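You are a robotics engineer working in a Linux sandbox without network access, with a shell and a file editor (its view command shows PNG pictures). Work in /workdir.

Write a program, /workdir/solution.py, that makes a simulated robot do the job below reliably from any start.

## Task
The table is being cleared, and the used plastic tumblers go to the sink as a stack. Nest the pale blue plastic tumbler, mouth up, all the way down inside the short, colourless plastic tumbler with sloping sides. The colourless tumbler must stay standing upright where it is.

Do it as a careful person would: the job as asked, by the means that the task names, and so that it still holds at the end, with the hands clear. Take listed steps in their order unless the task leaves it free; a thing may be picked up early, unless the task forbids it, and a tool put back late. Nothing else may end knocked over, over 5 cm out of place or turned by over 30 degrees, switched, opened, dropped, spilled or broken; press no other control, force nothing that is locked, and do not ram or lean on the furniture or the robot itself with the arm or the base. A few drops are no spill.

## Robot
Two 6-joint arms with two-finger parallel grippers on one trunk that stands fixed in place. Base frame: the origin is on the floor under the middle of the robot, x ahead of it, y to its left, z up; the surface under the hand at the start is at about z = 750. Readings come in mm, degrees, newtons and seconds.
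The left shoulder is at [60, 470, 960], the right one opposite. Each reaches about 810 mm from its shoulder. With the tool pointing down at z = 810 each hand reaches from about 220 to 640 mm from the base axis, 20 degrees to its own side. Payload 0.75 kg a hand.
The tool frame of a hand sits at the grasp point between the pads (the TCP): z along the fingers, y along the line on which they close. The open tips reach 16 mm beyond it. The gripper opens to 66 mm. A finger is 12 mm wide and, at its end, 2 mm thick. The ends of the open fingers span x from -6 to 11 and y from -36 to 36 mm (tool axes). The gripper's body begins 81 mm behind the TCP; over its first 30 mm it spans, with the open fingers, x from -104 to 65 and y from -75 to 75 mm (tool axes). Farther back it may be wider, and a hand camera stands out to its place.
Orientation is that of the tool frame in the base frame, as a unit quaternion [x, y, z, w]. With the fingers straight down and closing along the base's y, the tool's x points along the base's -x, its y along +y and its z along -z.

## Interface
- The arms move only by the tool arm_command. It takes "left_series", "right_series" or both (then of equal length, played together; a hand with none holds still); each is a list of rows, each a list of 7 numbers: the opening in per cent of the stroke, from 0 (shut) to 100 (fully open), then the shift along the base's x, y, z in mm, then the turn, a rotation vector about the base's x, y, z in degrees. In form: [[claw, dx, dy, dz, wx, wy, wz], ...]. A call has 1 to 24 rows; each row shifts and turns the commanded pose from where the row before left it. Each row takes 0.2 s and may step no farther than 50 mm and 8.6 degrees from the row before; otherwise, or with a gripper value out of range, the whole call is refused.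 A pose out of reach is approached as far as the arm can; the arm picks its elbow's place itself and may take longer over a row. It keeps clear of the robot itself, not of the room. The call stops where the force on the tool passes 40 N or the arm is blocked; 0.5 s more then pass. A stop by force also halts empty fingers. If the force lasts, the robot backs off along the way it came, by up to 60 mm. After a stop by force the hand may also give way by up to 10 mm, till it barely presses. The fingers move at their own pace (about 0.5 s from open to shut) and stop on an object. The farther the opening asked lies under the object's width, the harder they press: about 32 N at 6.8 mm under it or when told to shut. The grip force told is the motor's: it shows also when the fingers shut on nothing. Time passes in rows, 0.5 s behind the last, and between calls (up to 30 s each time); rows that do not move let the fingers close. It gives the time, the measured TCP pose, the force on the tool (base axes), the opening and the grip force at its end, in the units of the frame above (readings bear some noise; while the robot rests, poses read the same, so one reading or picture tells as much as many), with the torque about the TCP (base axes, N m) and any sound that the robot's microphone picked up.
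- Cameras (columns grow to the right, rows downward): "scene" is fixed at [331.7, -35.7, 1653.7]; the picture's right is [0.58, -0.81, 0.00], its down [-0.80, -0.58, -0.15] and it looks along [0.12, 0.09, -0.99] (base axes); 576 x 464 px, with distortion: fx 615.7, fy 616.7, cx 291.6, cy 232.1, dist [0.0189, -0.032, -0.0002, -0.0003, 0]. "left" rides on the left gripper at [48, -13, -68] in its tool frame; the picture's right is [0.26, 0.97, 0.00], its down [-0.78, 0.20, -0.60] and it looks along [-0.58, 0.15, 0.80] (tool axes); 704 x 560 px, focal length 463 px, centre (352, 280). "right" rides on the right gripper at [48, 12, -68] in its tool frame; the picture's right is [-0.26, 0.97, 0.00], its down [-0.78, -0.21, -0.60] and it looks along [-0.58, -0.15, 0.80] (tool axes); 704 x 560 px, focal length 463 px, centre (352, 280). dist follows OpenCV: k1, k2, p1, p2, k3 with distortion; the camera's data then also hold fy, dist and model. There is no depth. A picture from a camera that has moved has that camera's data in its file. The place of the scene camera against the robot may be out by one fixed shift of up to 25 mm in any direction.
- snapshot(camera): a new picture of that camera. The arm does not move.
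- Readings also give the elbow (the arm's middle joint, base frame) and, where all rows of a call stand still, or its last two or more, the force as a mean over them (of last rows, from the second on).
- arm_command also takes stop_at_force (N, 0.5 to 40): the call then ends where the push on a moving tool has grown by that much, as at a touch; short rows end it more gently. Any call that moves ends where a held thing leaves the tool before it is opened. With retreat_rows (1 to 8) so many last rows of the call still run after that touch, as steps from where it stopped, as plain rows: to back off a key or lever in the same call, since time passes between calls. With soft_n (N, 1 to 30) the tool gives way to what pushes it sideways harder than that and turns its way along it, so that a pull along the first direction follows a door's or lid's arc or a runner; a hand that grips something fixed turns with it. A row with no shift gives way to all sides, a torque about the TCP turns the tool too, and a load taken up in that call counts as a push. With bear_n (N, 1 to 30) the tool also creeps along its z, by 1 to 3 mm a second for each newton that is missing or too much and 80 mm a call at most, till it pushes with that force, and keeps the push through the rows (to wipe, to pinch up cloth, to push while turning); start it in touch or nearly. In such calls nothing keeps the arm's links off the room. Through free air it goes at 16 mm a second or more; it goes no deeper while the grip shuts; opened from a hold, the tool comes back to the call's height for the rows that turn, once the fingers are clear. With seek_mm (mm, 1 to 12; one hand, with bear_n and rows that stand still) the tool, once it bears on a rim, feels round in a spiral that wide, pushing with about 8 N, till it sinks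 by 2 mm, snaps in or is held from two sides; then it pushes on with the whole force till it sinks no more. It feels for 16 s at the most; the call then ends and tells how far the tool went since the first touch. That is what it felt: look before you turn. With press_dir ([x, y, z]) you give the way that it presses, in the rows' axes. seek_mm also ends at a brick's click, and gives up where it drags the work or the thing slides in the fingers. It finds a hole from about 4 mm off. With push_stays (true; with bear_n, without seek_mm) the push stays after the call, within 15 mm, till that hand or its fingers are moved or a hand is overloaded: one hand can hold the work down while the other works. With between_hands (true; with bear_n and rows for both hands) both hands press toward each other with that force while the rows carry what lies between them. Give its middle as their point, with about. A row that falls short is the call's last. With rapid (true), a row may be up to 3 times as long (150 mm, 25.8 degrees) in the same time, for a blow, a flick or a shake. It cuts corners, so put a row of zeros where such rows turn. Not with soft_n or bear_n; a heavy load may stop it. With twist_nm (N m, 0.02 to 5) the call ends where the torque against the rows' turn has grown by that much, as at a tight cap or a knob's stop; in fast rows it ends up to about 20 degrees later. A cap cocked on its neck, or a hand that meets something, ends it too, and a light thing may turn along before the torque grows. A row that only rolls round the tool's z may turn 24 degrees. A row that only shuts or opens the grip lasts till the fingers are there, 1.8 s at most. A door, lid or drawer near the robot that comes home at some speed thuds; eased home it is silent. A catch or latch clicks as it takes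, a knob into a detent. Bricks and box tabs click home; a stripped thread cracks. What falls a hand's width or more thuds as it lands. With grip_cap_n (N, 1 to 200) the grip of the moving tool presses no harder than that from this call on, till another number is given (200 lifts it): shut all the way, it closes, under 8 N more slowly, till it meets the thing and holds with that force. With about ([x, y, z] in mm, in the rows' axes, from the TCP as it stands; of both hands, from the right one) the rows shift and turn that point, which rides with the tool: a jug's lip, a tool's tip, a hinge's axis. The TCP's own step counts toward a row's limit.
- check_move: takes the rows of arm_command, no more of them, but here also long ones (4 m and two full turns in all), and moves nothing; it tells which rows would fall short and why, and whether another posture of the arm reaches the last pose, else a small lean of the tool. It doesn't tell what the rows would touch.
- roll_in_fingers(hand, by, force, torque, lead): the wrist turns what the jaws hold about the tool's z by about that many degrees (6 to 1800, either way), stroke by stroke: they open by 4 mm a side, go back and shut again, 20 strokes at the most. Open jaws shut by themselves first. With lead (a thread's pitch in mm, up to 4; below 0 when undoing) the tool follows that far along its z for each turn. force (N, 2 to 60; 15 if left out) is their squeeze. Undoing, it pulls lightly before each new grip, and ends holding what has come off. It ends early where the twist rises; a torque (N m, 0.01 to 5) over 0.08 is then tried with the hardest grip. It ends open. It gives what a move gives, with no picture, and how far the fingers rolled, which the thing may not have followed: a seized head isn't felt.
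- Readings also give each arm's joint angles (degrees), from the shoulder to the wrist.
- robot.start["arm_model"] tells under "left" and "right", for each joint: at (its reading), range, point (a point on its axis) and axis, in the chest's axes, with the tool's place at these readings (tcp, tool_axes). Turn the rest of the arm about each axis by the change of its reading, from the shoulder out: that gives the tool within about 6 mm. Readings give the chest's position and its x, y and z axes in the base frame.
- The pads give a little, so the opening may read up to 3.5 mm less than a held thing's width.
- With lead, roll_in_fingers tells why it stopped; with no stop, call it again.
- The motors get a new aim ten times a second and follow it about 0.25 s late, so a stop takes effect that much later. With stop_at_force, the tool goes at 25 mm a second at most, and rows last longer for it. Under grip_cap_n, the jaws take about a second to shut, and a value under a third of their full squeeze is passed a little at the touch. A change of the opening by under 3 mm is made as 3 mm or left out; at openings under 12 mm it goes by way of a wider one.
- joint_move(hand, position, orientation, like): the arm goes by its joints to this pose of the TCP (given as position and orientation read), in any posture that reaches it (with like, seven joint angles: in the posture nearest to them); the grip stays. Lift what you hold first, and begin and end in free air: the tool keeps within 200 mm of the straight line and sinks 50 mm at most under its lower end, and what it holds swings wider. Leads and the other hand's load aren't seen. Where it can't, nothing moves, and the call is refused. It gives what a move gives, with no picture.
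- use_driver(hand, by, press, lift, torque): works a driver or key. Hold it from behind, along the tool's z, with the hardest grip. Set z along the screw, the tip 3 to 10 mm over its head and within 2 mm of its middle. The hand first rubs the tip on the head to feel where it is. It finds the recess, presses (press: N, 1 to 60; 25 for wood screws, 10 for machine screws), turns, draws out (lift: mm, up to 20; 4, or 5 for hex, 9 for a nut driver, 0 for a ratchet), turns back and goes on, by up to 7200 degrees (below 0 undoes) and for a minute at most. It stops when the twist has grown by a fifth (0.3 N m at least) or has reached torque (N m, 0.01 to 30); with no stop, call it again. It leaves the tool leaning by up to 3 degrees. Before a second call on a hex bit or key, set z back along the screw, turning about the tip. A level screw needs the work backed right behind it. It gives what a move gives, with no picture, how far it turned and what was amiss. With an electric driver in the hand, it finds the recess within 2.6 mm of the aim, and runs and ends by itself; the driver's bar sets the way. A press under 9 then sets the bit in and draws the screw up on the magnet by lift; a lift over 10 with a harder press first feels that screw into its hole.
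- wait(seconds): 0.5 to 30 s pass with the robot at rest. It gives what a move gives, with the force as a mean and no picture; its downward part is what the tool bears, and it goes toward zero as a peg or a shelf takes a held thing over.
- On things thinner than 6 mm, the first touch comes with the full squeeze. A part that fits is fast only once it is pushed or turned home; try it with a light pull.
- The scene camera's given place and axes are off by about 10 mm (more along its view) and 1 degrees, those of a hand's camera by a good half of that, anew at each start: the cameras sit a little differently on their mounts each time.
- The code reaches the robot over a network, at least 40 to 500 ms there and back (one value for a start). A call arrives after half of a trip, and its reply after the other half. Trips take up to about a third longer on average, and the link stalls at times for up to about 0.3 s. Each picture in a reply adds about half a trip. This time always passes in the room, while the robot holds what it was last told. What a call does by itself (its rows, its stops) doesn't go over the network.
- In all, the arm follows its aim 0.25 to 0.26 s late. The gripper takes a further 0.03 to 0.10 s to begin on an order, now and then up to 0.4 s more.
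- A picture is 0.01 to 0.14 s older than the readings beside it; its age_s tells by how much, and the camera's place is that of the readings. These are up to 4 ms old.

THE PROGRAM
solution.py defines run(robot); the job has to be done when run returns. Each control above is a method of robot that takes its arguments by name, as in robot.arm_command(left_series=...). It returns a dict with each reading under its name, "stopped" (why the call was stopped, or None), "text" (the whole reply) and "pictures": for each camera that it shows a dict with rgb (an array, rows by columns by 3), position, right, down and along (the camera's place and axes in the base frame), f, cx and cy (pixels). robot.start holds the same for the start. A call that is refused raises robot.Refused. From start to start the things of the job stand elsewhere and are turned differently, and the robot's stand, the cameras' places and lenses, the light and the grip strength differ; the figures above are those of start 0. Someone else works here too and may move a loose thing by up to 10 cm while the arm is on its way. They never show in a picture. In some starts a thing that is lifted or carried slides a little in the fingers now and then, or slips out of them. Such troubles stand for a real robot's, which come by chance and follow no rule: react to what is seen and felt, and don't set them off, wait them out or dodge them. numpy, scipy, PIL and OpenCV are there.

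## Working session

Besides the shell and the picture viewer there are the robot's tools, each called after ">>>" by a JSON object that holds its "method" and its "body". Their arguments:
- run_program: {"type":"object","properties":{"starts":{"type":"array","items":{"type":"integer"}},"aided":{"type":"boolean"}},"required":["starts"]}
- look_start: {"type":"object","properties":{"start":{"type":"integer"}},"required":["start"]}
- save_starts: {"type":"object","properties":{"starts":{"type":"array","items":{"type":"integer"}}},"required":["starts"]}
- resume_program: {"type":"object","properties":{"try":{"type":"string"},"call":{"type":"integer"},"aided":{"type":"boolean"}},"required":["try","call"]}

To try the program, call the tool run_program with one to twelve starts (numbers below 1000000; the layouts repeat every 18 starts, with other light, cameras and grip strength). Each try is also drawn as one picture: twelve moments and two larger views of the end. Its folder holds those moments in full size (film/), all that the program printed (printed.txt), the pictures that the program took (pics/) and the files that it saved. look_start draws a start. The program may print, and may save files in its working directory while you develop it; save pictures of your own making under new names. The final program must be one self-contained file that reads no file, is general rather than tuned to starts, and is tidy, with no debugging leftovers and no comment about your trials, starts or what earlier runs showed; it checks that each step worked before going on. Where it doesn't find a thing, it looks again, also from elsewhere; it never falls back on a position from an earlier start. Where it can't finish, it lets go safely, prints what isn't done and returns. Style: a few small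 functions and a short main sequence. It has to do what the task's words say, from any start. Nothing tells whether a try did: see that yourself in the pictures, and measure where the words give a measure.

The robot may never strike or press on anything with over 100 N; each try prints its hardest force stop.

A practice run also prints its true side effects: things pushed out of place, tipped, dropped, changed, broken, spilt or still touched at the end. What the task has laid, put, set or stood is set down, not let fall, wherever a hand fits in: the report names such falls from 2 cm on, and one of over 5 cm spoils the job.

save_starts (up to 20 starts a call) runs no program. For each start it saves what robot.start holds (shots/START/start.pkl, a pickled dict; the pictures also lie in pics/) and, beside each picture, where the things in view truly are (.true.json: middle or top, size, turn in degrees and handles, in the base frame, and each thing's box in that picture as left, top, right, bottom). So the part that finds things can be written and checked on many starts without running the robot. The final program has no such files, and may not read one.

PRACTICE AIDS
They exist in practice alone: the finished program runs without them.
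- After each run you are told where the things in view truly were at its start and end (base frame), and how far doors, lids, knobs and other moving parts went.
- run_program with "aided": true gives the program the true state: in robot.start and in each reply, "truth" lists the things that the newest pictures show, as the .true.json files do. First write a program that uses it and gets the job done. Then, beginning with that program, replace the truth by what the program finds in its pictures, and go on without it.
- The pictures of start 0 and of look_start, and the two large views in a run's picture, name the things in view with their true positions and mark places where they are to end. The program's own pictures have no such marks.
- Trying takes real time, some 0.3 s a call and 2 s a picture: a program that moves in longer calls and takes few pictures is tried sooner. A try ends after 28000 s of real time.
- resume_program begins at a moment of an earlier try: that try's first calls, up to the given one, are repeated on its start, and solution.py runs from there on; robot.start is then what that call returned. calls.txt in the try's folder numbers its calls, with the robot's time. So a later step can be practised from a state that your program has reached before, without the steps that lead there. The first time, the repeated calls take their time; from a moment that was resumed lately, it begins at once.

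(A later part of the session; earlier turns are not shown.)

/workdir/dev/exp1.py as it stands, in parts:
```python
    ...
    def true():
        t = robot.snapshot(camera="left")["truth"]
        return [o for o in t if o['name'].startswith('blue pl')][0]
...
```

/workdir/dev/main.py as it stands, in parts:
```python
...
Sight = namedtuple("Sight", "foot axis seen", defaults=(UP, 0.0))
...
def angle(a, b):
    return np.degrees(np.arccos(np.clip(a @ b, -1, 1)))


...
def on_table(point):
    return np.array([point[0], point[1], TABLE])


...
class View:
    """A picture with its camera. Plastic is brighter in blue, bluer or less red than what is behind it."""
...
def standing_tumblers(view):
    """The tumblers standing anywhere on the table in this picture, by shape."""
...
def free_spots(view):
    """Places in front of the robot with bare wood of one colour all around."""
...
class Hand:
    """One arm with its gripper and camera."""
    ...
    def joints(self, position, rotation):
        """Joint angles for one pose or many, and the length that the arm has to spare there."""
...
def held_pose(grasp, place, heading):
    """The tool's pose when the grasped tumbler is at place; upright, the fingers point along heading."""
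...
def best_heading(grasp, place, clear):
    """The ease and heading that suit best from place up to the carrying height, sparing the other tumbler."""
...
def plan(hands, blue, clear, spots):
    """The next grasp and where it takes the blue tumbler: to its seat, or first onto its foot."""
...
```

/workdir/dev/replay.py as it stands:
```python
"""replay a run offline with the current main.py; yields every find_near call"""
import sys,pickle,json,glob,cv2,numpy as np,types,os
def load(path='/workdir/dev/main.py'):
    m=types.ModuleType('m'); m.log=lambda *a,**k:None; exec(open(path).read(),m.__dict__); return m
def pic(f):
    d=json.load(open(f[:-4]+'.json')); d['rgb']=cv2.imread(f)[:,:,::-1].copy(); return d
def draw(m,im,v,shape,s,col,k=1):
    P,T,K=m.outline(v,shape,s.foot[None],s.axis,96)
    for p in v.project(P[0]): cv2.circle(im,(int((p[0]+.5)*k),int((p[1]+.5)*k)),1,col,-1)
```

```bash
cd /workdir && ls runs | tail -15; cut -c1-200 runs/018_start12/log.txt | head -90; echo ------; cut -c1-160 runs/018_start32/log.txt | head -100
```

```text
017_start5
017_start6
017_start7
017_start9
018_start12
018_start20
018_start21
018_start26
018_start32
018_start33
018_start34
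018_start4
018_start5
018_start6
018_start9
3@None truly ([469.0, -7.0, 803.0] 0) 
3@None plan [467.8 21.7 750.0] [331.3 -103.9 750.0] 13.0 13.0 
3@None grasp left 30 -1 [331.3 -103.9 782.0] [0.00 0.00 1.00] 
5@None offset left [-5.7 4.0 12.9] 
6@None pick [7.3 -28.1 -123.3] [1.3 -1.4 57.3] 0.91 
8@None pick [0.2 -0.6 -70.1] [1.2 -1.5 57.3] 0.85 
10@None pick [-2.6 3.5 -55.9] [1.2 -1.5 57.3] 0.84 
12@None pick [1.5 -1.1 -5.8] [1.1 -1.6 57.3] 0.79 
14@None pick [1.5 -1.2 5.4] [-0.1 -0.7 57.3] 0.75 
15@18.9 shut 7.1 [3.9 -21.0 -1.1] 
19@25.5 dropped 
19@25.5 TROUBLE dropped on purpose 
23@None truly ([508.0, -11.0, 803.0] 0) 
23@None plan [507.6 19.4 750.0] [331.4 -103.9 750.0] 13.0 13.0 
23@None grasp left 30 -1 [331.4 -103.9 782.0] [0.00 0.00 1.00] 
25@None offset left [-5.7 3.7 12.8] 
26@None pick [5.8 -29.2 -122.1] [1.4 -1.3 57.3] 0.92 
28@None pick [-1.3 1.7 -71.1] [1.3 -1.3 57.3] 0.84 
30@None pick [0.3 2.3 -54.8] [1.3 -1.4 57.3] 0.84 
32@None pick [0.1 -0.7 -6.6] [1.2 -1.4 57.3] 0.82 
34@None pick [0.9 -1.6 3.8] [1.2 -1.5 57.3] 0.77 
35@47.4 shut 6.9 [4.3 -24.5 -1.2] 
37@50.0 lifted 4.0 
39@52.9 carried 3.1 
41@None lower [25.9 -23.2 138.2] [-14.5 12.3 54.1] 0.88 0.96 3.1 | T mid [ 12.  -13.  136.5] tilt 19 0 s [331.0, -129.0]
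43@None lower [11.0 -12.1 123.0] [-6.7 6.0 56.6] 0.94 0.98 3.1 | T mid [  5.   -8.  123.5] tilt 9 0 s [331.0, -129.0]
45@None lower [10.1 -9.5 112.7] [-6.3 5.1 56.7] 0.94 0.95 3.1 | T mid [  4.   -6.  113.5] tilt 8 0 s [331.0, -129.0]
47@None lower [9.4 -8.8 116.9] [-6.2 5.2 56.7] 0.93 0.97 3.1 | T mid [  4.   -6.  117.5] tilt 8 0 s [331.0, -129.0]
49@None lower [7.9 -7.6 111.0] [-5.5 4.8 56.8] 0.95 0.96 3.1 | T mid [  3.   -5.  111.5] tilt 7 0 s [331.0, -129.0]
51@None lower [6.8 -4.8 103.6] [-5.1 4.0 56.9] 0.93 0.95 3.1 | T mid [  2.   -2.  104.5] tilt 6 0 s [331.0, -129.0]
53@None lower [6.8 -4.6 103.5] [-5.1 4.0 56.9] 0.94 0.93 3.1 | T mid [  2.   -2.  104.5] tilt 6 0 s [331.0, -129.0]
55@None lower [6.9 -4.4 103.5] [-5.1 4.0 56.9] 0.94 0.93 3.1 | T mid [  2.   -2.  104.5] tilt 6 0 s [331.0, -129.0]
57@None lower [7.0 -4.4 103.6] [-5.1 4.0 56.9] 0.95 0.95 3.1 | T mid [  2.   -2.  104.5] tilt 6 0 s [331.0, -129.0]
59@None lower [7.0 -4.3 103.6] [-5.1 4.0 56.9] 0.94 0.95 3.1 | T mid [  2.   -2.  104.5] tilt 6 0 s [331.0, -129.0]
61@None lower [7.1 -4.1 103.7] [-5.1 4.0 56.9] 0.95 0.95 3.1 | T mid [  2.   -2.  104.5] tilt 6 0 s [331.0, -129.0]
63@None lower [6.2 -4.4 113.9] [-5.0 4.5 56.9] 0.94 0.96 3.1 | T mid [  2.   -2.  115.5] tilt 7 0 s [331.0, -129.0]
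65@None lower [5.3 -2.6 107.2] [-4.7 3.8 57.0] 0.93 0.96 3.1 | T mid [  1.    0.  109.5] tilt 6 0 s [331.0, -129.0]
67@None lower [5.5 -2.9 109.9] [-4.8 4.0 57.0] 0.94 0.96 3.1 | T mid [  1.    0.  110.5] tilt 6 0 s [331.0, -129.0]
69@None lower [9.6 -5.2 110.2] [-7.6 5.7 56.5] 0.93 0.95 2.5 | T mid [  3.   -1.  110.5] tilt 10 0 s [331.0, -129.0]
71@None TROUBLE the blue tumbler did not go into the mouth 
74@78.3 carried 2.1 
76@83.3 set [-1.2 2.4 3.8] 2.1 
82@None truly ([549.0, -16.0, 803.0] 0) 
82@None plan [548.6 14.1 750.0] [331.5 -103.9 750.0] 6.8 6.8 
82@None grasp left 40 -1 [331.5 -103.9 782.0] [0.00 0.00 1.00] 
84@None offset left [-5.7 3.7 12.5] 
85@None pick [6.2 -30.1 -122.5] [1.3 -1.2 57.3] 0.96 
87@None pick [0.6 -1.2 -69.3] [1.2 -1.3 57.3] 0.85 
89@None pick [-0.5 2.8 -55.3] [1.2 -1.3 57.3] 0.83 
91@None pick [0.3 2.0 -7.3] [1.1 -1.3 57.3] 0.84 
93@None pick [0.2 1.1 -0.8] [1.1 -1.3 57.3] 0.84 
94@108.8 shut 9.2 [5.4 -24.8 -2.0] 
96@111.4 lifted 7.6 
97@113.6 carried 7.6 
99@None lower [14.7 -9.6 135.1] [-5.9 7.8 56.5] 0.91 0.98 7.6 | T mid [ 10.   -4.  135.5] tilt 10 0 s [331.0, -129.0]
101@None lower [0.9 -3.3 144.3] [-1.1 2.3 57.2] 0.93 0.98 7.3 | T mid [  0.   -2.  145.5] tilt 2 0 s [331.0, -129.0]
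103@None lower [-0.9 -0.2 123.0] [-0.1 -0.2 57.3] 0.94 0.96 7.3 | T mid [ -1.   -1.  123.5] tilt 0 0 s [331.0, -129.0]
105@None lower [-1.4 -1.5 106.2] [-0.0 0.0 57.3] 0.93 0.93 7.3 | T mid [ -1.   -3.  107.5] tilt 0 0 s [331.0, -129.0]
107@None lower [-1.0 -2.3 87.6] [0.0 0.3 57.3] 0.94 0.93 7.3 | T mid [-1.  -3.  88.5] tilt 0 0 s [331.0, -129.0]
109@None lower [-1.2 0.5 77.3] [0.1 -0.1 57.3] 0.95 0.93 7.3 | T mid [-1.  -1.  78.5] tilt 0 0 s [331.0, -129.0]
111@None lower [0.2 0.7 60.6] [0.0 0.1 57.3] 0.88 0.93 7.3 | T mid [ 1.   0.  61.5] tilt 0 0 s [331.0, -129.0]
113@None lower [0.5 0.5 40.9] [0.0 0.2 57.3] 0.90 0.93 7.3 | T mid [ 1.   0.  41.5] tilt 0 0 s [331.0, -129.0]
115@None sunk [85.0 85.0 77.3 60.6 40.9 32.4] | T mid [-2.   1.  33.5] tilt 4 2 s [337.0, -134.0]
118@None end [-0.4 0.8 31.8] 0.87 0.85 0.92 | T mid [ 0.   1.  32.5] tilt 1 0 s [339.0, -135.0]
------
3@None truly ([300.0, 204.0, 803.0] 0) 
3@None plan [279.7 202.5 750.0] [248.6 -142.5 750.0] 12.9 12.9 
3@None grasp left 30 -1 [248.6 -142.5 782.0] [0.00 0.00 1.00] 
5@None offset left [8.3 -2.3 -2.2] 
6@None pick [18.9 0.5 -120.6] [-0.5 0.4 57.3] 1.00 
8@None pick [1.9 3.0 -78.5] [-0.5 0.4 57.3] 0.90 
10@None pick [-0.4 -0.5 -50.7] [-0.5 0.3 57.3] 0.87 
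12@None pick [-1.1 -0.8 -5.8] [-0.5 0.4 57.3] 0.74 
14@None pick [-1.3 -1.0 0.6] [-0.6 0.3 57.3] 0.76 
15@22.9 shut 6.4 [19.5 2.4 3.2] 
19@30.9 dropped 
19@30.9 TROUBLE dropped on purpose 
23@None fallen [295.0 202.6 775.9] [-0.84 -0.53 0.11] 0.99 0.55 
23@None truly ([271.0, 177.0, 780.0] 85) 
23@None plan [295.1 202.7 775.3] [248.6 -142.5 750.0] 15.0 15.0 
23@None grasp left 50 0 [380.0 120.0 750.0] [0.00 0.00 1.00] 
25@None offset left [8.0 -2.5 -2.4] 
26@None pick [20.4 3.5 -127.3] [-48.7 -29.6 6.2] 0.94 
28@None pick [-0.6 -0.8 -72.6] [-48.6 -30.0 4.2] 0.91 
30@None pick [-1.8 -5.1 -49.2] [-48.6 -30.0 3.9] 0.90 
32@None pick [-0.8 -0.6 -35.2] [-48.6 -30.1 3.7] 0.82 
34@None pick [-0.7 -0.7 -35.0] [-48.6 -30.2 3.8] 0.84 
36@None pick [-0.6 -0.7 -34.8] [-48.6 -30.1 3.7] 0.82 
38@None pick [-0.6 -0.8 -34.8] [-48.6 -30.1 3.8] 0.84 
40@None pick [-0.7 -0.9 -34.7] [-48.7 -29.9 3.6] 0.83 
42@None pick [-0.6 -1.1 -34.6] [-48.6 -30.1 3.7] 0.83 
44@None pick [-0.7 -0.7 -34.4] [-48.9 -29.6 3.7] 0.81 
45@66.9 TROUBLE the fingers did not get to the blue tumbler 
48@None fallen [295.0 202.6 776.2] [-0.84 -0.53 0.11] 0.99 0.56 
48@None truly ([271.0, 177.0, 780.0] 85) 
48@None plan [295.1 202.6 775.3] [248.6 -142.5 750.0] 14.9 14.9 
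48@None grasp left 60 0 [380.0 120.0 750.0] [0.00 0.00 1.00] 
50@None offset left [8.0 -2.3 -2.6] 
51@None pick [18.3 1.5 -130.8] [-48.8 -29.7 4.7] 0.97 
53@None pick [0.8 0.9 -69.3] [-48.6 -30.0 4.1] 0.81 
55@None pick [-1.7 -1.3 -50.1] [-48.7 -29.9 3.7] 0.80 
57@None pick [0.9 1.3 -14.3] [-48.6 -29.8 5.5] 0.58 
59@None pick [1.2 0.6 -14.0] [-48.7 -29.6 5.7] 0.60 
61@None pick [1.2 0.4 -13.1] [-48.7 -29.7 5.5] 0.57 
63@None pick [1.2 0.2 -12.4] [-48.6 -29.8 5.3] 0.55 
65@None pick [1.6 0.0 -12.5] [-48.7 -29.7 5.6] 0.56 
67@None pick [1.8 0.0 -12.2] [-48.7 -29.7 5.8] 0.56 
69@None pick [2.1 -0.4 -12.6] [-48.7 -29.6 5.9] 0.58 
70@106.3 TROUBLE the fingers did not get to the blue tumbler 
73@None fallen [286.4 216.4 777.0] [-0.87 -0.48 0.11] 0.99 0.51 
73@None truly ([261.0, 193.0, 780.0] 85) 
73@None plan [286.5 216.5 775.3] [248.6 -142.4 750.0] 13.5 13.5 
73@None grasp left 50 0 [380.0 120.0 750.0] [0.00 0.00 1.00] 
75@None offset left [8.3 -2.5 -2.6] 
76@None pick [18.1 1.7 -130.9] [-50.4 -26.8 4.7] 0.92 
78@None pick [2.3 1.0 -70.7] [-50.4 -26.9 4.7] 0.92 
80@None pick [-1.0 0.2 -49.7] [-50.3 -27.2 3.9] 0.90 
82@None pick [-1.4 0.2 -35.8] [-50.3 -27.2 3.8] 0.80 
84@None pick [-1.2 -0.5 -35.5] [-50.2 -27.3 3.8] 0.82 
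86@None pick [-1.1 -1.0 -35.1] [-50.2 -27.4 3.9] 0.84 
88@None pick [-1.6 -1.1 -34.9] [-50.5 -26.7 3.6] 0.81 
90@None pick [-1.1 -1.6 -34.8] [-50.3 -27.2 3.7] 0.82 
92@None pick [-1.0 -1.8 -34.3] [-50.3 -27.2 3.7] 0.81 
94@None pick [-1.0 -2.0 -34.0] [-50.3 -27.2 3.7] 0.84 
95@140.0 TROUBLE the fingers did not get to the blue tumbler 
98@None fallen [286.4 216.4 777.0] [-0.87 -0.48 0.11] 0.99 0.51 
98@None truly ([261.0, 193.0, 780.0] 85) 
98@None plan [286.5 216.5 775.3] [248.5 -142.4 750.0] 13.4 13.4 
98@None grasp left 60 0 [380.0 120.0 750.0] [0.00 0.00 1.00] 
100@None offset left [8.0 -1.7 -2.0] 
101@None pick [18.4 2.3 -130.3] [-50.4 -26.8 4.7] 0.97 
103@None pick [-0.1 1.3 -69.1] [-50.3 -27.2 4.1] 0.89 
105@None pick [-1.2 -0.6 -50.6] [-50.4 -26.9 3.6] 0.78 
107@None pick [1.3 0.8 -15.0] [-50.4 -26.6 5.8] 0.59 
109@None pick [1.7 0.7 -13.6] [-50.3 -26.7 6.0] 0.59 
111@None pick [2.0 0.3 -13.1] [-50.4 -26.6 6.0] 0.58 
113@None pick [1.9 -0.4 -13.2] [-50.4 -26.7 5.8] 0.57 
115@None pick [2.0 0.6 -13.4] [-50.5 -26.4 6.0] 0.55 
117@None pick [1.4 5.0 -12.8] [-50.9 -25.6 6.0] 0.54 
119@None pick [5.3 3.0 -11.1] [-50.5 -26.5 5.6] 0.50 
120@179.3 TROUBLE the fingers did not get to the blue tumbler 
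123@None fallen [290.2 221.8 776.0] [-0.87 -0.48 0.11] 0.99 0.53 
123@None truly ([264.0, 199.0, 780.0] 85) 
123@None plan [290.3 221.8 775.3] [248.5 -142.4 750.0] 12.0 12.0 
123@None grasp left 75 0 [380.0 120.0 750.0] [0.00 0.00 1.00] 
125@None offset left [7.8 -2.8 -2.6] 
126@None pick [18.8 0.3 -131.2] [-50.6 -26.5 4.3] 0.58 
128@None pick [1.6 1.5 -69.9] [-50.5 -26.7 3.6] 0.61 
130@None pick [-1.4 -0.3 -49.7] [-50.6 -26.7 3.7] 0.62 
132@None pick [2.2 1.4 -6.9] [-50.4 -26.5 5.8] 0.49 
134@None pick [1.3 0.0 0.2] [-50.5 -26.4 6.1] 0.48 
135@209.7 shut 54.7 [21.6 3.1 -0.1] 
137@212.9 lifted 54.6 
137@212.9 REFUSED joint_move it found no way there; nothing moved 
138@219.0 carried 54.6 
140@224.5 set [0.3 -1.1 -1.8] 54.6 
144@233.7 SOUND ['heard: thud'] 
145@None fallen [578.0 206.0 780.0] [0.00 0.00 1.00] 0.00 -0.11 
148@246.2 fallen [598.0 -309.8 742.9] [-0.38 -0.92 0.14] 0.37 0.31 
151@263.8 fallen [388.5 345.2 757.1] [0.17 0.98 0.11] 0.51 0.03 
154@280.7 fallen [535.3 -415.8 764.3] [0.92 0.37 0.11] 0.48 0.04 
157@296.7 fallen [397.4 430.4 768.3] [0.60 0.80 0.07] 0.90 0.48 
157@296.7 truly ([402.0, 498.0, 780.0] 85) 
157@296.7 plan [397.4 430.4 775.3] [248.5 -142.4 750.0] 12.0 12.0 
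157@296.7 grasp left 75 0 [380.0 160.0 750.0] [0.00 0.00 1.00] 
```

```bash
cd /workdir && python3 - <<'E'
import pickle, numpy as np
np.set_printoptions(precision=1,suppress=True,linewidth=200)
c=pickle.load(open('runs/018_start12/calls.pkl','rb'))
for i in range(38,72):
    n,k,o=c[i]
    if n=='arm_command':
        r=np.array(k.get('left_series') or k.get('right_series'))
        print(i+1,r[:,1:].sum(0),o['left_position'],o['left_joint angles'],o['left_force'])
    elif n!='snapshot': print(i+1,n,o['right_position'],o['right_joint angles'])
print(c[53][2]['text'])
E
tail -32 runs/018_start32/log.txt | cut -c1-170
```

```text
39 [ -0.2  -2.7 -21.5   1.6   0.6  -0.4] [353.5, -102.3, 969.2] [66.8, 43.2, 0.0, 46.4, -14.6, 62.7, -143.3] [-9.2, 22.6, -2.8]
40 joint_move [336.1, -299.7, 1002.0] [23.3, -9.5, 0.0, 113.1, 14.4, 71.0, -85.2]
42 [ -2.5   3.4 -16.8  12.6  14.8   0. ] [349.8, -101.1, 959.4] [65.6, 59.2, 0.0, 14.5, -8.2, 87.5, -149.2] [-5.5, 9.4, 0.1]
44 [-0.5  2.8 -0.9  6.   6.7  0. ] [349.9, -100.3, 950.3] [65.5, 59.6, 0.0, 15.2, -7.9, 87.3, -149.3] [2.7, -7.2, 0.4]
46 [-0.3  1.5  9.4  5.1  6.3  0. ] [349.1, -99.2, 953.9] [65.5, 59.4, 0.0, 15.0, -7.8, 87.8, -149.3] [-5.0, 9.2, -1.9]
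48 [0.2 0.8 2.9 5.2 6.2 0. ] [348.8, -98.9, 948.5] [65.4, 59.7, 0.0, 15.4, -7.3, 87.8, -149.3] [1.3, -5.5, 0.6]
50 [0.7 0.1 1.4 4.8 5.5 0. ] [348.7, -97.4, 941.6] [65.3, 59.6, 0.0, 16.6, -7.2, 87.5, -149.3] [5.6, -13.0, -1.9]
52 [ 1.1 -1.4  3.7  4.   5.1  0. ] [348.8, -97.2, 941.6] [65.3, 59.6, 0.0, 16.6, -7.2, 87.5, -149.3] [5.0, -12.5, -2.1]
54 [ 1.1 -1.6  3.8  4.   5.1  0. ] [348.8, -97.1, 941.6] [65.3, 59.6, 0.0, 16.6, -7.2, 87.5, -149.3] [5.0, -12.0, -1.5]
56 [ 1.  -1.8  3.9  4.   5.1  0. ] [348.9, -97.0, 941.6] [65.3, 59.6, 0.0, 16.7, -7.2, 87.5, -149.3] [4.8, -11.7, -1.6]
58 [ 0.9 -1.9  3.8  4.   5.1  0. ] [349.0, -96.9, 941.7] [65.3, 59.6, 0.0, 16.7, -7.2, 87.5, -149.3] [3.3, -10.0, -1.5]
60 [ 0.9 -2.   3.6  4.   5.1  0. ] [349.0, -96.8, 941.8] [65.2, 59.5, 0.0, 16.7, -7.2, 87.5, -149.3] [4.2, -9.3, -1.3]
62 [ 0.8 -2.1  3.6  4.   5.1  0. ] [347.8, -95.9, 949.5] [65.2, 59.3, 0.0, 15.6, -7.0, 88.5, -149.4] [-5.3, 9.3, -3.3]
64 [ 1.6 -2.7 -4.8  4.5  5.   0. ] [347.8, -95.2, 943.8] [65.2, 59.5, 0.0, 16.3, -6.9, 88.3, -149.4] [-1.5, 3.2, -3.0]
66 [ 2.1 -3.4 -2.1  3.8  4.7  0. ] [347.6, -95.0, 947.8] [65.2, 59.5, 0.0, 15.6, -6.9, 88.8, -149.4] [-4.2, 7.4, -3.5]
68 [ 2.  -3.3 -3.7  4.   4.8  0. ] [347.2, -94.2, 947.6] [65.2, 59.5, 0.0, 15.6, -6.9, 89.1, -149.5] [-3.9, 7.2, -2.9]
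70 [ 2.  -3.7 10.4  5.8  7.6  0. ] [347.3, -94.2, 947.9] [65.2, 59.5, 0.0, 15.5, -6.9, 89.2, -149.5] [-2.7, 6.2, -2.2]
72 joint_move [320.7, -378.1, 1078.4] [19.4, -14.2, 0.0, 101.8, 0.0, 94.6, 18.9]
clock: 64.5
left_position: [348.8, -97.1, 941.6]
left_orientation: [0.945, -0.287, 0.141, 0.063]
left_force: [5.0, -12.0, -1.5]
left_ft_torque: [0.1, -0.07, 0.03]
left_opening: 3.1
left_finger_force: 29.6
left_joint angles: [65.3, 59.6, 0.0, 16.6, -7.2, 87.5, -149.3]
left_elbow: [180.9, 208.0, 1059.9]
left hand out of reach, approached as far as the arm can: row 1 (row 1: the arm is stretched; short by 5.0 mm and 6.0 degrees)
right_position: [335.3, -299.5, 999.6]
right_orientation: [0.784, -0.607, -0.081, -0.1]
right_force: [-1.3, -0.3, 2.8]
right_ft_torque: [-0.14, 0.18, 0.07]
right_opening: 65.9
right_finger_force: 0.1
right_joint angles: [23.4, -9.4, 0.0, 113.4, 14.5, 70.8, -85.3]
right_elbow: [69.0, -466.1, 1266.0]
left joints allow a turn about the tool's z of: [20.0, -320.0]
chest position: [-0.1, -0.0, 960.0]
chest axes: [[1.0, 0.0, 0.0], [0.0, 1.0, 0.0], [0.0, 0.0, 1.0]]
159@None offset left [8.3 -2.9 -0.9] 
160@None pick [-24.9 27.0 -129.9] [34.7 45.5 3.5] 0.70 
162@None pick [-0.3 -2.1 -68.2] [34.7 45.5 3.8] 0.65 
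164@None pick [-1.2 -1.0 -50.9] [34.7 45.4 3.7] 0.62 
166@None pick [-0.8 -0.3 -6.2] [34.7 45.4 3.4] 0.53 
168@None pick [1.8 0.6 0.7] [34.9 45.3 4.1] 0.48 
169@325.6 shut 54.1 [-27.0 24.6 2.4] 
171@328.9 lifted 54.1 
173@332.9 carried 53.9 
175@337.4 set [-1.5 2.6 19.1] 53.9 
180@None truly ([364.0, 195.0, 803.0] 0) 
180@None plan [343.3 193.8 750.0] [248.6 -142.4 750.0] 12.9 12.9 
180@None grasp left 30 -1 [248.6 -142.4 782.0] [0.00 0.00 1.00] 
182@None offset left [8.3 -2.5 -1.9] 
183@None pick [18.8 0.2 -128.3] [-0.6 0.4 57.3] 1.00 
185@None pick [2.3 3.1 -69.9] [-0.5 0.3 57.3] 0.92 
187@None pick [-0.6 -0.0 -50.7] [-0.5 0.3 57.3] 0.89 
189@None pick [-2.4 -0.7 -6.5] [-0.5 0.3 57.3] 0.74 
191@None pick [-0.42 -0.42 -0.04] [-0.6 0.2 57.3] 0.72 
192@365.9 shut 5.8 [19.2 2.2 3.6] 
194@368.8 lifted 4.3 
195@372.0 carried 3.5 
197@None lower [20.1 -16.7 130.1] [-7.8 9.7 55.9] 0.94 0.97 3.5 | T mid [ 13.   -9.  130.5] tilt 13 0 s [267.0, -141.0]
199@None lower [-2.5 -0.2 121.0] [-0.4 -0.1 57.3] 0.96 0.97 3.4 | T mid [ -3.   -2.  122.5] tilt 1 0 s [267.0, -141.0]
201@None lower [-0.3 3.2 83.1] [0.4 -1.6 57.3] 0.92 0.97 3.5 | T mid [ 0.   1.  84.5] tilt 2 0 s [267.0, -141.0]
203@None lower [-0.7 1.3 75.8] [0.3 -0.7 57.3] 0.92 0.97 3.4 | T mid [-1.   0.  76.5] tilt 1 0 s [267.0, -141.0]
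205@None lower [-1.2 -0.0 56.1] [0.1 0.1 57.3] 0.86 0.97 3.4 | T mid [-1.  -1.  57.5] tilt 0 0 s [267.0, -141.0]
207@None lower [-1.4 -0.8 41.2] [0.1 0.5 57.3] 0.88 0.97 3.4 | T mid [ 0.  -1.  42.5] tilt 1 0 s [266.0, -141.0]
209@None lower [1.7 -0.6 38.1] [-0.4 0.7 57.3] 0.88 0.97 3.4 | T mid [ 0.   0.  39.5] tilt 1 0 s [268.0, -142.0]
211@None lower [2.0 -0.6 38.2] [-0.5 0.7 57.3] 0.86 0.97 3.4 | T mid [ 1.   0.  39.5] tilt 1 0 s [268.0, -142.0]
213@None sunk [85.0 85.0 75.8 56.1 41.2 38.1 38.2 38.8] | T mid [ 0.   0.  39.5] tilt 1 0 s [268.0, -142.0]
216@None end [-0.2 1.0 31.1] 0.32 0.92 0.90 | T mid [ 0.   0.  32.5] tilt 1 0 s [268.0, -142.0]
```

```bash
cd /workdir && ls runs/018_start12 runs/018_start12/film runs/018_start32/film; python3 - <<'E'
import pickle, numpy as np
np.set_printoptions(precision=1,suppress=True,linewidth=200)
c=pickle.load(open('runs/018_start32/calls.pkl','rb'))
for i in range(28,40):
    n,k,o=c[i]
    if n=='arm_command':
        r=np.array(k.get('left_series') or k.get('right_series'))
        print(i+1,r[:,1:].sum(0),o['left_position'],o['left_joint angles'],o['left_force'])
print(c[34][2]['text'])
E
```

```text
runs/018_start12:
calls.pkl
calls.txt
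film
film.png
finds.pkl
log.txt
pics
printed.txt
solution.py

runs/018_start12/film:
00_0s.png
01_9s.png
02_26s.png
03_31s.png
04_44s.png
05_60s.png
06_71s.png
07_89s.png
08_100s.png
09_114s.png
10_134s.png
11_141s.png

runs/018_start32/film:
00_0s.png
01_23s.png
02_48s.png
03_70s.png
04_93s.png
05_121s.png
06_145s.png
07_182s.png
08_219s.png
09_278s.png
10_346s.png
11_405s.png
29 [ -0.6  -0.8 -22.6   0.9  -1.5   1.4] [270.5, 181.6, 834.0] [72.3, 21.9, 0.0, 115.5, -40.4, 60.8, -49.9] [-0.8, 6.9, 5.6]
31 [ -1.8  -5.1 -43.2  -0.7  -0.6  -0.4] [269.6, 177.4, 819.6] [72.7, 24.0, 0.0, 115.5, -41.6, 58.7, -47.5] [-1.0, 0.6, 6.4]
33 [ -0.8  -0.6 -29.2   0.1  -0.4  -0.1] [269.5, 177.5, 819.3] [72.7, 24.1, 0.0, 115.5, -41.6, 58.7, -47.5] [0.0, 1.2, 5.6]
35 [ -0.7  -0.7 -29.    0.   -0.4  -0.1] [269.4, 177.5, 819.1] [72.7, 24.1, 0.0, 115.5, -41.6, 58.7, -47.5] [-1.2, 1.6, 4.7]
37 [ -0.6  -0.7 -28.8  -0.   -0.4   0. ] [269.3, 177.7, 819.1] [72.8, 24.1, 0.0, 115.5, -41.6, 58.7, -47.5] [0.3, 1.6, 5.6]
39 [ -0.6  -0.8 -28.8  -0.   -0.4  -0.1] [269.2, 177.7, 818.9] [72.8, 24.1, 0.0, 115.5, -41.6, 58.7, -47.5] [-0.5, 1.1, 4.9]
clock: 58.9
left_position: [269.4, 177.5, 819.1]
left_orientation: [0.915, 0.26, 0.296, -0.086]
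left_force: [-1.2, 1.6, 4.7]
left_ft_torque: [0.28, 0.0, 0.18]
left_opening: 66.0
left_finger_force: 0.0
left_joint angles: [72.7, 24.1, 0.0, 115.5, -41.6, 58.7, -47.5]
left_elbow: [112.1, 300.9, 1210.1]
left hand out of reach, approached as far as the arm can: row 1 (row 1: the arm would meet the robot's body; short by 15.0 mm and 0.0 degrees)
right_position: [320.9, -380.0, 1084.5]
right_orientation: [0.0, 1.0, -0.004, -0.008]
right_force: [2.0, 1.1, 1.6]
right_ft_torque: [-0.03, 0.06, -0.04]
right_opening: 66.0
right_finger_force: 0.0
right_joint angles: [19.1, -15.0, 0.0, 101.3, -0.1, 94.7, 19.1]
right_elbow: [41.1, -476.9, 1264.8]
left joints allow a turn about the tool's z of: [0.0, 0.0]
chest position: [0.1, 0.0, 960.0]
chest axes: [[1.0, 0.0, 0.0], [0.0, 1.0, 0.0], [0.0, 0.0, 1.0]]
```

```bash
cd /workdir && ls dev shots | head -100 | tr '\n' ' '; cat dev/t10.py; cat shots/0/pics/*scene.true.json | head -c 700
```

```text
dev: back.py brief.py build.sh calib.py calib2.py drop.py ev.py exp1.py exp2.py exp3.py exp_base.py fing.py hook.py knock.py low.py main.py main_v1.py main_v2.py mont.py null.py replay.py sc.py show.py sum.py t1.py t10.py t2.py t3.py t4.py t5.py t6.py t7.py t8.py t9.py vision.py  shots: 0 1 10 11 12 13 14 15 16 17 18 19 2 20 21 22 23 24 25 26 27 28 29 3 30 31 32 33 34 35 36 37 38 39 4 40 41 42 43 44 45 46 47 48 49 5 50 51 52 53 54 55 56 57 6 7 8 9 import sys; sys.path.insert(0,'/workdir/dev')
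from replay import *
np.set_printoptions(precision=2,suppress=True,linewidth=200)
m=load(); ims=[]
for k in range(58):
    v=m.View(pic(f'/workdir/shots/{k}/pics/000_scene.png')); S=m.free_spots(v)
    print(k,k%18,len(S),S[:,0].min() if len(S) else '',end=' | ')
    if k in (3,4,6,8,9,13,14,21,24,29,31,32,39,42,45,48,50,57,26,44):
        im=(255*(v.data['rgb'][:,:,::-1]/255.)**.7).astype(np.uint8).copy()
        for p in v.project(S): cv2.circle(im,tuple(int(x) for x in p),4,(0,255,0),-1)
        ims.append(cv2.resize(im,(320,258),interpolation=cv2.INTER_AREA))
cv2.imwrite('/workdir/v/a.jpg',np.vstack([np.hstack(ims[i:i+5]) for i in range(0,20,5)]),[1,90])
{"time_s": 0.0, "things": [{"name": "blue plastic tumbler", "centre": [510.0, 181.0, 803.0], "size": [70.0, 70.0, 105.0], "yaw": -12.0, "tilt": 0, "foot_top_z": [750.0, 855.0], "box": [208, 112, 262, 175]}, {"name": "short plastic tumbler", "centre": [543.0, -73.0, 793.0], "size": [70.0, 70.0, 85.0], "yaw": 19.0, "tilt": 0, "foot_top_z": [750.0, 835.0], "box": [375, 206, 429, 259]}, {"name": "rice crumb", "centre": [607.0, -232.0, 753.0], "size": [8.0, 7.0, 6.0], "yaw": 120.0, "tilt": 0, "foot_top_z": [750.0, 756.0], "box": [504, 267, 510, 273]}, {"name": "rice crumb", "centre": [612.0, -276.0, 753.0], "size": [7.0, 9.0, 6.0], "yaw": -90.0, "tilt": 0, "foot_top_z": [750.0, 756.0], "box": [53
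```

```bash
cd /workdir && cat dev/replay.py; cat > dev/t11.py <<'E'
import sys; sys.path.insert(0,'/workdir/dev')
from replay import *
import json, pickle
from scipy.spatial.transform import Rotation
np.set_printoptions(precision=0,suppress=True,linewidth=200)
m=load()
class R: pass
for k in range(36):
    r=R(); r.start=pickle.load(open(f'/workdir/shots/{k}/start.pkl','rb'))
    hands=m.Hand(r,'left'),m.Hand(r,'right')
    T={o['name'].split()[0]:o for o in json.load(open(f'/workdir/shots/{k}/pics/000_scene.true.json'))['things'] if 'plastic tumbler' in o['name']}
    if 'blue' not in T or 'short' not in T: print(k,'hidden'); continue
    b,c=(m.Sight(m.on_table(np.array(T[n]['centre']))) for n in ('blue','short'))
    spots=m.free_spots(m.View(pic(f'/workdir/shots/{k}/pics/000_scene.png')))
    out=f'{k} {b.foot[:2]} {c.foot[:2]}'
    for _ in range(3):
        g,goal=m.plan(hands,b,c,spots)
        e,h=m.best_heading(g,goal,c)
        p,rot=m.held_pose(g,m.Sight(m.on_table(goal.foot)+100*m.UP),h)
        sp=[g.hand.joints(p,rot@Rotation.from_euler('y',s,degrees=True).as_matrix())[1] for s in (0,-18,18)]
        out+=f' | {g.hand.name} {m.angle(g.axis,-m.UP):.0f} w{g.wind} {goal.foot[:2]} spare {np.array(sp)}'
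        if np.linalg.norm(goal.foot-c.foot)<55: break
        b=goal
    print(out)
E
python3 dev/t11.py 2>&1 | grep -v '^plan'
```

```text
"""replay a run offline with the current main.py; yields every find_near call"""
import sys,pickle,json,glob,cv2,numpy as np,types,os
def load(path='/workdir/dev/main.py'):
    m=types.ModuleType('m'); m.log=lambda *a,**k:None; exec(open(path).read(),m.__dict__); return m
def pic(f):
    d=json.load(open(f[:-4]+'.json')); d['rgb']=cv2.imread(f)[:,:,::-1].copy(); return d
def draw(m,im,v,shape,s,col,k=1):
    P,T,K=m.outline(v,shape,s.foot[None],s.axis,96)
    for p in v.project(P[0]): cv2.circle(im,(int((p[0]+.5)*k),int((p[1]+.5)*k)),1,col,-1)
0 [510. 181.] [543. -73.] | left 20 w-1 [420.   0.] spare [ 69.  14. 121.] | right 30 w-1 [543. -73.] spare [ 66.  12. 114.]
1 [417. 146.] [355. -50.] | left 20 w-1 [355. -50.] spare [ 63.   8. 116.]
2 [393. 159.] [558.  10.] | left 40 w-1 [558.  10.] spare [ 45. -11.  92.]
3 [411. 166.] [320. -45.] | left 20 w-1 [320. -45.] spare [ 83.  28. 136.]
4 [450.  86.] [ 268. -171.] | left 40 w-1 [ 268. -171.] spare [46. -6. 87.]
5 [427.  51.] [ 384. -155.] | right 30 w-1 [ 384. -155.] spare [229. 174. 279.]
6 [246.  44.] [434.  26.] | left 20 w-1 [434.  26.] spare [ 80.  25. 132.]
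7 [382.  50.] [ 321. -245.] | right 20 w-1 [ 321. -245.] spare [294. 241. 348.]
8 [383. 222.] [ 354. -140.] | left 20 w-1 [380.   0.] spare [ 91.  36. 144.] | right 20 w-1 [ 354. -140.] spare [208. 154. 262.]
9 [278. 130.] [ 280. -112.] | left 20 w-1 [ 280. -112.] spare [ 40. -15.  92.]
10 [550.  90.] [ 419. -188.] | left 20 w-1 [420.   0.] spare [ 69.  14. 121.] | right 20 w-1 [ 419. -188.] spare [195. 141. 249.]
11 [340.  79.] [ 308. -131.] | right 20 w-1 [ 308. -131.] spare [228. 174. 282.]
12 [469.  -7.] [ 331. -129.] | right 20 w-1 [ 331. -129.] spare [214. 160. 268.]
13 [474. 275.] [344.  -8.] | left 20 w-1 [344.  -8.] spare [103.  48. 156.]
14 [300. 204.] [ 267. -141.] | left 30 w-1 [ 267. -141.] spare [47. -7. 95.]
15 [439. 159.] [465. -65.] | left 20 w-1 [340.   0.] spare [111.  56. 164.] | right 20 w-1 [465. -65.] spare [ 87.  32. 140.]
16 [526.  88.] [383. -37.] | left 20 w-1 [383. -37.] spare [ 60.   5. 112.]
17 [447.  63.] [ 396. -213.] | left 20 w-1 [340. -80.] spare [ 45. -10.  97.] | right 20 w-1 [ 396. -213.] spare [226. 171. 279.]
18 [510. 181.] [543. -73.] | left 30 w-1 [380. -80.] spare [ 55.   1. 103.] | right 30 w-1 [543. -73.] spare [ 66.  12. 114.]
19 [417. 146.] [355. -50.] | left 20 w-1 [355. -50.] spare [ 63.   8. 116.]
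20 [393. 159.] [558.  10.] | left 40 w-1 [558.  10.] spare [ 45. -11.  92.]
21 [411. 166.] [320. -45.] | left 20 w-1 [320. -45.] spare [ 83.  28. 136.]
22 [450.  86.] [ 268. -171.] | left 20 w-1 [340. -40.] spare [ 78.  23. 131.] | right 20 w-1 [ 268. -171.] spare [277. 224. 331.]
23 [427.  51.] [ 384. -155.] | right 30 w-1 [ 384. -155.] spare [229. 174. 279.]
24 [246.  44.] [434.  26.] | left 20 w-1 [434.  26.] spare [ 80.  25. 132.]
25 [382.  50.] [ 321. -245.] | right 20 w-1 [ 321. -245.] spare [294. 241. 348.]
26 [383. 222.] [ 354. -140.] | left 40 w-1 [ 354. -140.] spare [ 46. -10.  92.]
27 [278. 130.] [ 280. -112.] | left 20 w-1 [ 280. -112.] spare [ 40. -15.  92.]
Traceback (most recent call last):
  File "/workdir/dev/t11.py", line 17, in <module>
    g,goal=m.plan(hands,b,c,spots)
           ~~~~~~^^^^^^^^^^^^^^^^^
  File "<string>", line 534, in plan
  File "<string>", line 526, in route
m.Trouble: the tumblers are out of reach
```

```bash
cd /workdir && python3 dev/t10.py; python3 - <<'E'
import sys; sys.path.insert(0,'/workdir/dev')
from replay import *
m=load()
print(m.free_spots(m.View(pic(f'/workdir/shots/28/pics/000_scene.png'))))
print(m.free_spots(m.View(pic(f'/workdir/shots/10/pics/000_scene.png'))))
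print(m.free_spots(m.View(pic(f'/workdir/shots/46/pics/000_scene.png'))))
E
```

```text
0 0 10 380.0 | 1 1 0  | 2 2 27 380.0 | 3 3 6 340.0 | 4 4 12 340.0 | 5 5 3 340.0 | 6 6 6 340.0 | 7 7 9 380.0 | 8 8 15 380.0 | 9 9 4 380.0 | 10 10 13 420.0 | 11 11 5 460.0 | 12 12 8 340.0 | 13 13 0  | 14 14 7 340.0 | 15 15 7 340.0 | 16 16 12 380.0 | 17 17 7 340.0 | 18 0 19 380.0 | 19 1 2 460.0 | 20 2 13 380.0 | 21 3 5 340.0 | 22 4 12 340.0 | 23 5 4 340.0 | 24 6 9 260.0 | 25 7 10 380.0 | 26 8 4 420.0 | 27 9 4 340.0 | 28 10 7 380.0 | 29 11 2 340.0 | 30 12 12 340.0 | 31 13 14 340.0 | 32 14 12 340.0 | 33 15 8 340.0 | 34 16 14 380.0 | 35 17 8 340.0 | 36 0 23 380.0 | 37 1 5 340.0 | 38 2 23 380.0 | 39 3 3 340.0 | 40 4 9 380.0 | 41 5 3 580.0 | 42 6 8 340.0 | 43 7 10 380.0 | 44 8 11 380.0 | 45 9 3 380.0 | 46 10 28 380.0 | 47 11 0  | 48 12 9 340.0 | 49 13 15 340.0 | 50 14 8 340.0 | 51 15 4 340.0 | 52 16 8 380.0 | 53 17 10 340.0 | 54 0 21 380.0 | 55 1 0  | 56 2 28 380.0 | 57 3 2 340.0 | [[ 380. -120.  750.]
 [ 420. -120.  750.]
 [ 460. -120.  750.]
 [ 380.  -80.  750.]
 [ 420.  -80.  750.]
 [ 460.  -80.  750.]
 [ 380.  160.  750.]]
[[500. -80. 750.]
 [420. -40. 750.]
 [460. -40. 750.]
 [500. -40. 750.]
 [420.   0. 750.]
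 [460.   0. 750.]
 [500.   0. 750.]
 [420.  40. 750.]
 [460.  40. 750.]
 [420.  80. 750.]
 [420. 120. 750.]
 [420. 160. 750.]
 [420. 200. 750.]]
[[ 500. -120.  750.]
 [ 380.  -80.  750.]
 [ 420.  -80.  750.]
 [ 460.  -80.  750.]
 [ 500.  -80.  750.]
 [ 380.  -40.  750.]
 [ 420.  -40.  750.]
 [ 460.  -40.  750.]
 [ 500.  -40.  750.]
 [ 380.    0.  750.]
 [ 420.    0.  750.]
 [ 460.    0.  750.]
 [ 380.   40.  750.]
 [ 420.   40.  750.]
 [ 460.   40.  750.]
 [ 380.   80.  750.]
 [ 420.   80.  750.]
 [ 460.   80.  750.]
 [ 380.  120.  750.]
 [ 420.  120.  750.]
 [ 460.  120.  750.]
 [ 380.  160.  750.]
 [ 420.  160.  750.]
 [ 460.  160.  750.]
 [ 380.  200.  750.]
 [ 420.  200.  750.]
 [ 460.  200.  750.]
 [ 500.  200.  750.]]
```

View /workdir/shots/28/pics/000_scene.png

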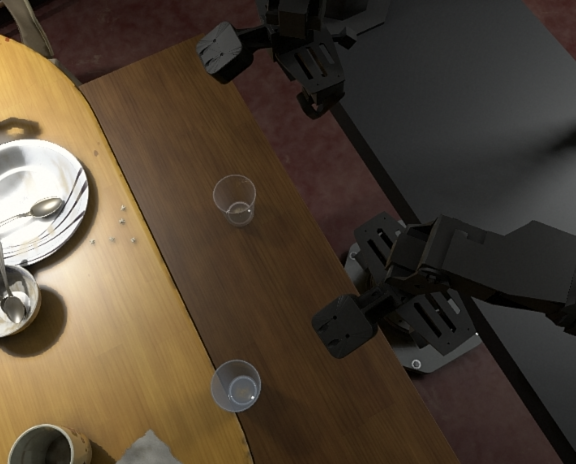

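```bash
cd /workdir && ls runs | cut -c1-3 | uniq -c | tr '\n' ' '; ls runs/018_start12/pics | head -5; cat > dev/t12.py <<'E'
import sys; sys.path.insert(0,'/workdir/dev')
from replay import *
import json, pickle, re
from scipy.spatial.transform import Rotation
np.set_printoptions(precision=0,suppress=True,linewidth=200)
m=load()
class R: pass
seen=set(); rows=[]
for d in sorted(glob.glob('/workdir/runs/0*_start*'))[::-1]:
    k=int(d.split('start')[1])
    fs=[f for f in sorted(glob.glob(d+'/pics/*_scene.png')) if not f.endswith('000_scene.png')]
    if k in seen or not fs or int(d.split('/')[-1][:3])<5: continue
    seen.add(k)
    r=R(); r.start=pickle.load(open(f'/workdir/shots/0/start.pkl','rb'))
    hands=m.Hand(r,'left'),m.Hand(r,'right')
    v=m.View(pic(fs[0])); F=m.standing_tumblers(v)
    if len(F)<2: rows.append((k%18,k,'not both')); continue
    b,c=F[m.BLUE],F[m.CLEAR]
    spots=m.free_spots(v)
    out=f'{len(spots)} {b.foot[:2]} {c.foot[:2]}'
    for _ in range(3):
        try: g,goal=m.plan(hands,b,c,spots)
        except m.Trouble as t: out+=' TROUBLE'; break
        e,h=m.best_heading(g,goal,c)
        p,rot=m.held_pose(g,m.Sight(m.on_table(goal.foot)+100*m.UP),h)
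        sp=[g.hand.joints(p,rot@Rotation.from_euler('y',s,degrees=True).as_matrix())[1] for s in (0,-18)]
        out+=f' | {g.hand.name} {m.angle(g.axis,-m.UP):.0f} w{g.wind} {goal.foot[:2]} sp {np.array(sp)}'
        if np.linalg.norm(goal.foot-c.foot)<55: break
        b=goal
    rows.append((k%18,k,out))
for r in sorted(rows): print(*r)
E
python3 dev/t12.py
```

```text
      1 002       2 005       3 006       6 007       8 008      12 009      12 010      12 011       4 012       3 013       9 014       4 015      10 016      12 017      11 018 000_left.json
000_left.png
000_right.json
000_right.png
000_scene.json
0 0 23 [488. 170.] [519. -84.] | left 20 w-1 [380. -40.] sp [59.  4.] | right 20 w-1 [519. -84.] sp [62.  7.]
0 18 19 [498. 174.] [531. -81.] | left 20 w-1 [380. -40.] sp [59.  4.] | right 20 w-1 [531. -81.] sp [51. -4.]
0 108 19 [518. 189.] [559. -69.] | left 30 w-1 [420. -40.] sp [67. 12.] | right 30 w-1 [559. -69.] sp [52. -2.]
0 3114 24 [497. 190.] [529. -65.] | left 20 w-1 [340. -40.] sp [78. 23.] | right 20 w-1 [529. -65.] sp [ 42. -13.]
1 1 4 [422. 130.] [360. -65.] | left 20 w-1 [360. -65.] sp [48. -7.]
1 19 2 [420. 163.] [359. -33.] | left 20 w-1 [359. -33.] sp [75. 20.]
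1 109 8 [423. 155.] [361. -41.] | left 20 w-1 [361. -41.] sp [67. 12.]
1 80119 4 [403. 165.] [339. -30.] | left 20 w-1 [339. -30.] sp [87. 32.]
2 2 not both
2 20 21 [377. 159.] [544.  11.] | left 40 w-1 [544.  11.] sp [53.  1.]
2 110 20 [400. 153.] [565.   4.] | left 40 w-1 [565.   4.] sp [ 36. -20.]
3 3 not both
3 21 13 [408. 182.] [320. -30.] | left 20 w-1 [320. -30.] sp [95. 41.]
3 111 2 [404. 179.] [313. -33.] | left 20 w-1 [313. -33.] sp [96. 41.]
4 4 19 [436.  82.] [ 254. -179.] | left 20 w-1 [340. -80.] sp [ 45. -10.] | right 20 w-1 [ 254. -179.] sp [290. 237.]
4 5116 0 [462.  87.] [ 279. -171.] | left 40 w-1 [ 279. -171.] sp [ 46. -10.]
5 5 6 [414.  48.] [ 370. -158.] | right 30 w-1 [ 370. -158.] sp [240. 185.]
6 6 13 [231.  11.] [419.  -6.] | left 20 w-1 [419.  -6.] sp [65. 10.]
7 7 9 [392.  63.] [ 336. -233.] | right 30 w-1 [ 336. -233.] sp [302. 254.]
7 2113 14 [386.  57.] [ 326. -238.] | right 20 w-1 [ 326. -238.] sp [287. 234.]
8 8 not both
8 26 18 [381. 240.] [ 352. -122.] | left 20 w-1 [420.   0.] sp [69. 14.] | right 20 w-1 [ 352. -122.] sp [198. 143.]
8 70118 not both
8 300122 14 [367. 240.] [ 346. -122.] | left 20 w-1 [380.  40.] sp [122.  67.] | right 20 w-1 [ 346. -122.] sp [201. 146.]
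9 9 9 [288. 129.] [ 284. -113.] | right 30 w-1 [ 284. -113.] sp [256. 201.]
9 500121 11 [272. 130.] [ 281. -103.] | left 20 w-1 [ 281. -103.] sp [47. -7.]
10 10 14 [572. 113.] [ 441. -166.] | left 30 w-1 [420.   0.] sp [98. 43.] | right 20 w-1 [ 441. -166.] sp [167. 112.]
10 100 18 [530.  79.] [ 397. -199.] | left 20 w-1 [380. -40.] sp [59.  4.] | right 20 w-1 [ 397. -199.] sp [217. 163.]
11 11 5 [353.  76.] [ 319. -133.] | right 20 w-1 [ 319. -133.] sp [224. 170.]
11 101 9 [334.  76.] [ 303. -134.] | right 20 w-1 [ 303. -134.] sp [233. 179.]
11 4115 3 [342.  75.] [ 312. -135.] | right 20 w-1 [ 312. -135.] sp [229. 175.]
12 12 16 [468.  22.] [ 331. -104.] | left 30 w-1 [ 331. -104.] sp [57.  2.]
12 102 10 [487. -15.] [ 348. -136.] | right 30 w-1 [ 348. -136.] sp [238. 184.]
12 900120 7 [446.   0.] [ 309. -123.] | right 20 w-1 [ 309. -123.] sp [222. 168.]
13 13 20 [465. 281.] [342.  -3.] | left 20 w-1 [342.  -3.] sp [108.  53.]
13 103 12 [463. 263.] [335. -24.] | left 20 w-1 [335. -24.] sp [94. 39.]
14 14 14 [265. 133.] [ 262. -133.] | right 30 w-1 [ 262. -133.] sp [281. 227.]
14 32 18 [280. 202.] [ 249. -142.] | left 30 w-1 [ 249. -142.] sp [51. -3.]
14 104 5 [289. 209.] [ 256. -136.] | left 30 w-1 [ 256. -136.] sp [55.  0.]
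14 1112 12 [300. 204.] [ 260. -140.] | left 30 w-1 [ 260. -140.] sp [50. -4.]
15 15 not both
15 33 13 [446. 172.] [469. -52.] | left 20 w-1 [340. -80.] sp [ 45. -10.] | right 20 w-1 [469. -52.] sp [75. 20.]
15 105 9 [436. 158.] [462. -67.] | left 20 w-1 [340.   0.] sp [111.  56.] | right 20 w-1 [462. -67.] sp [90. 35.]
15 60117 5 [421. 137.] [446. -88.] | left 20 w-1 [340.   0.] sp [111.  56.] | right 20 w-1 [446. -88.] sp [115.  60.]
16 16 17 [540.  33.] [381. -34.] | left 30 w-1 [381. -34.] sp [92. 38.]
16 34 14 [510.  82.] [366. -43.] | left 20 w-1 [366. -43.] sp [64.  9.]
16 106 17 [520.  86.] [378. -39.] | left 20 w-1 [378. -39.] sp [61.  6.]
17 17 7 [439.  67.] [ 389. -209.] | left 20 w-1 [340. -80.] sp [ 45. -10.] | right 20 w-1 [ 389. -209.] sp [229. 174.]
17 107 not both
```

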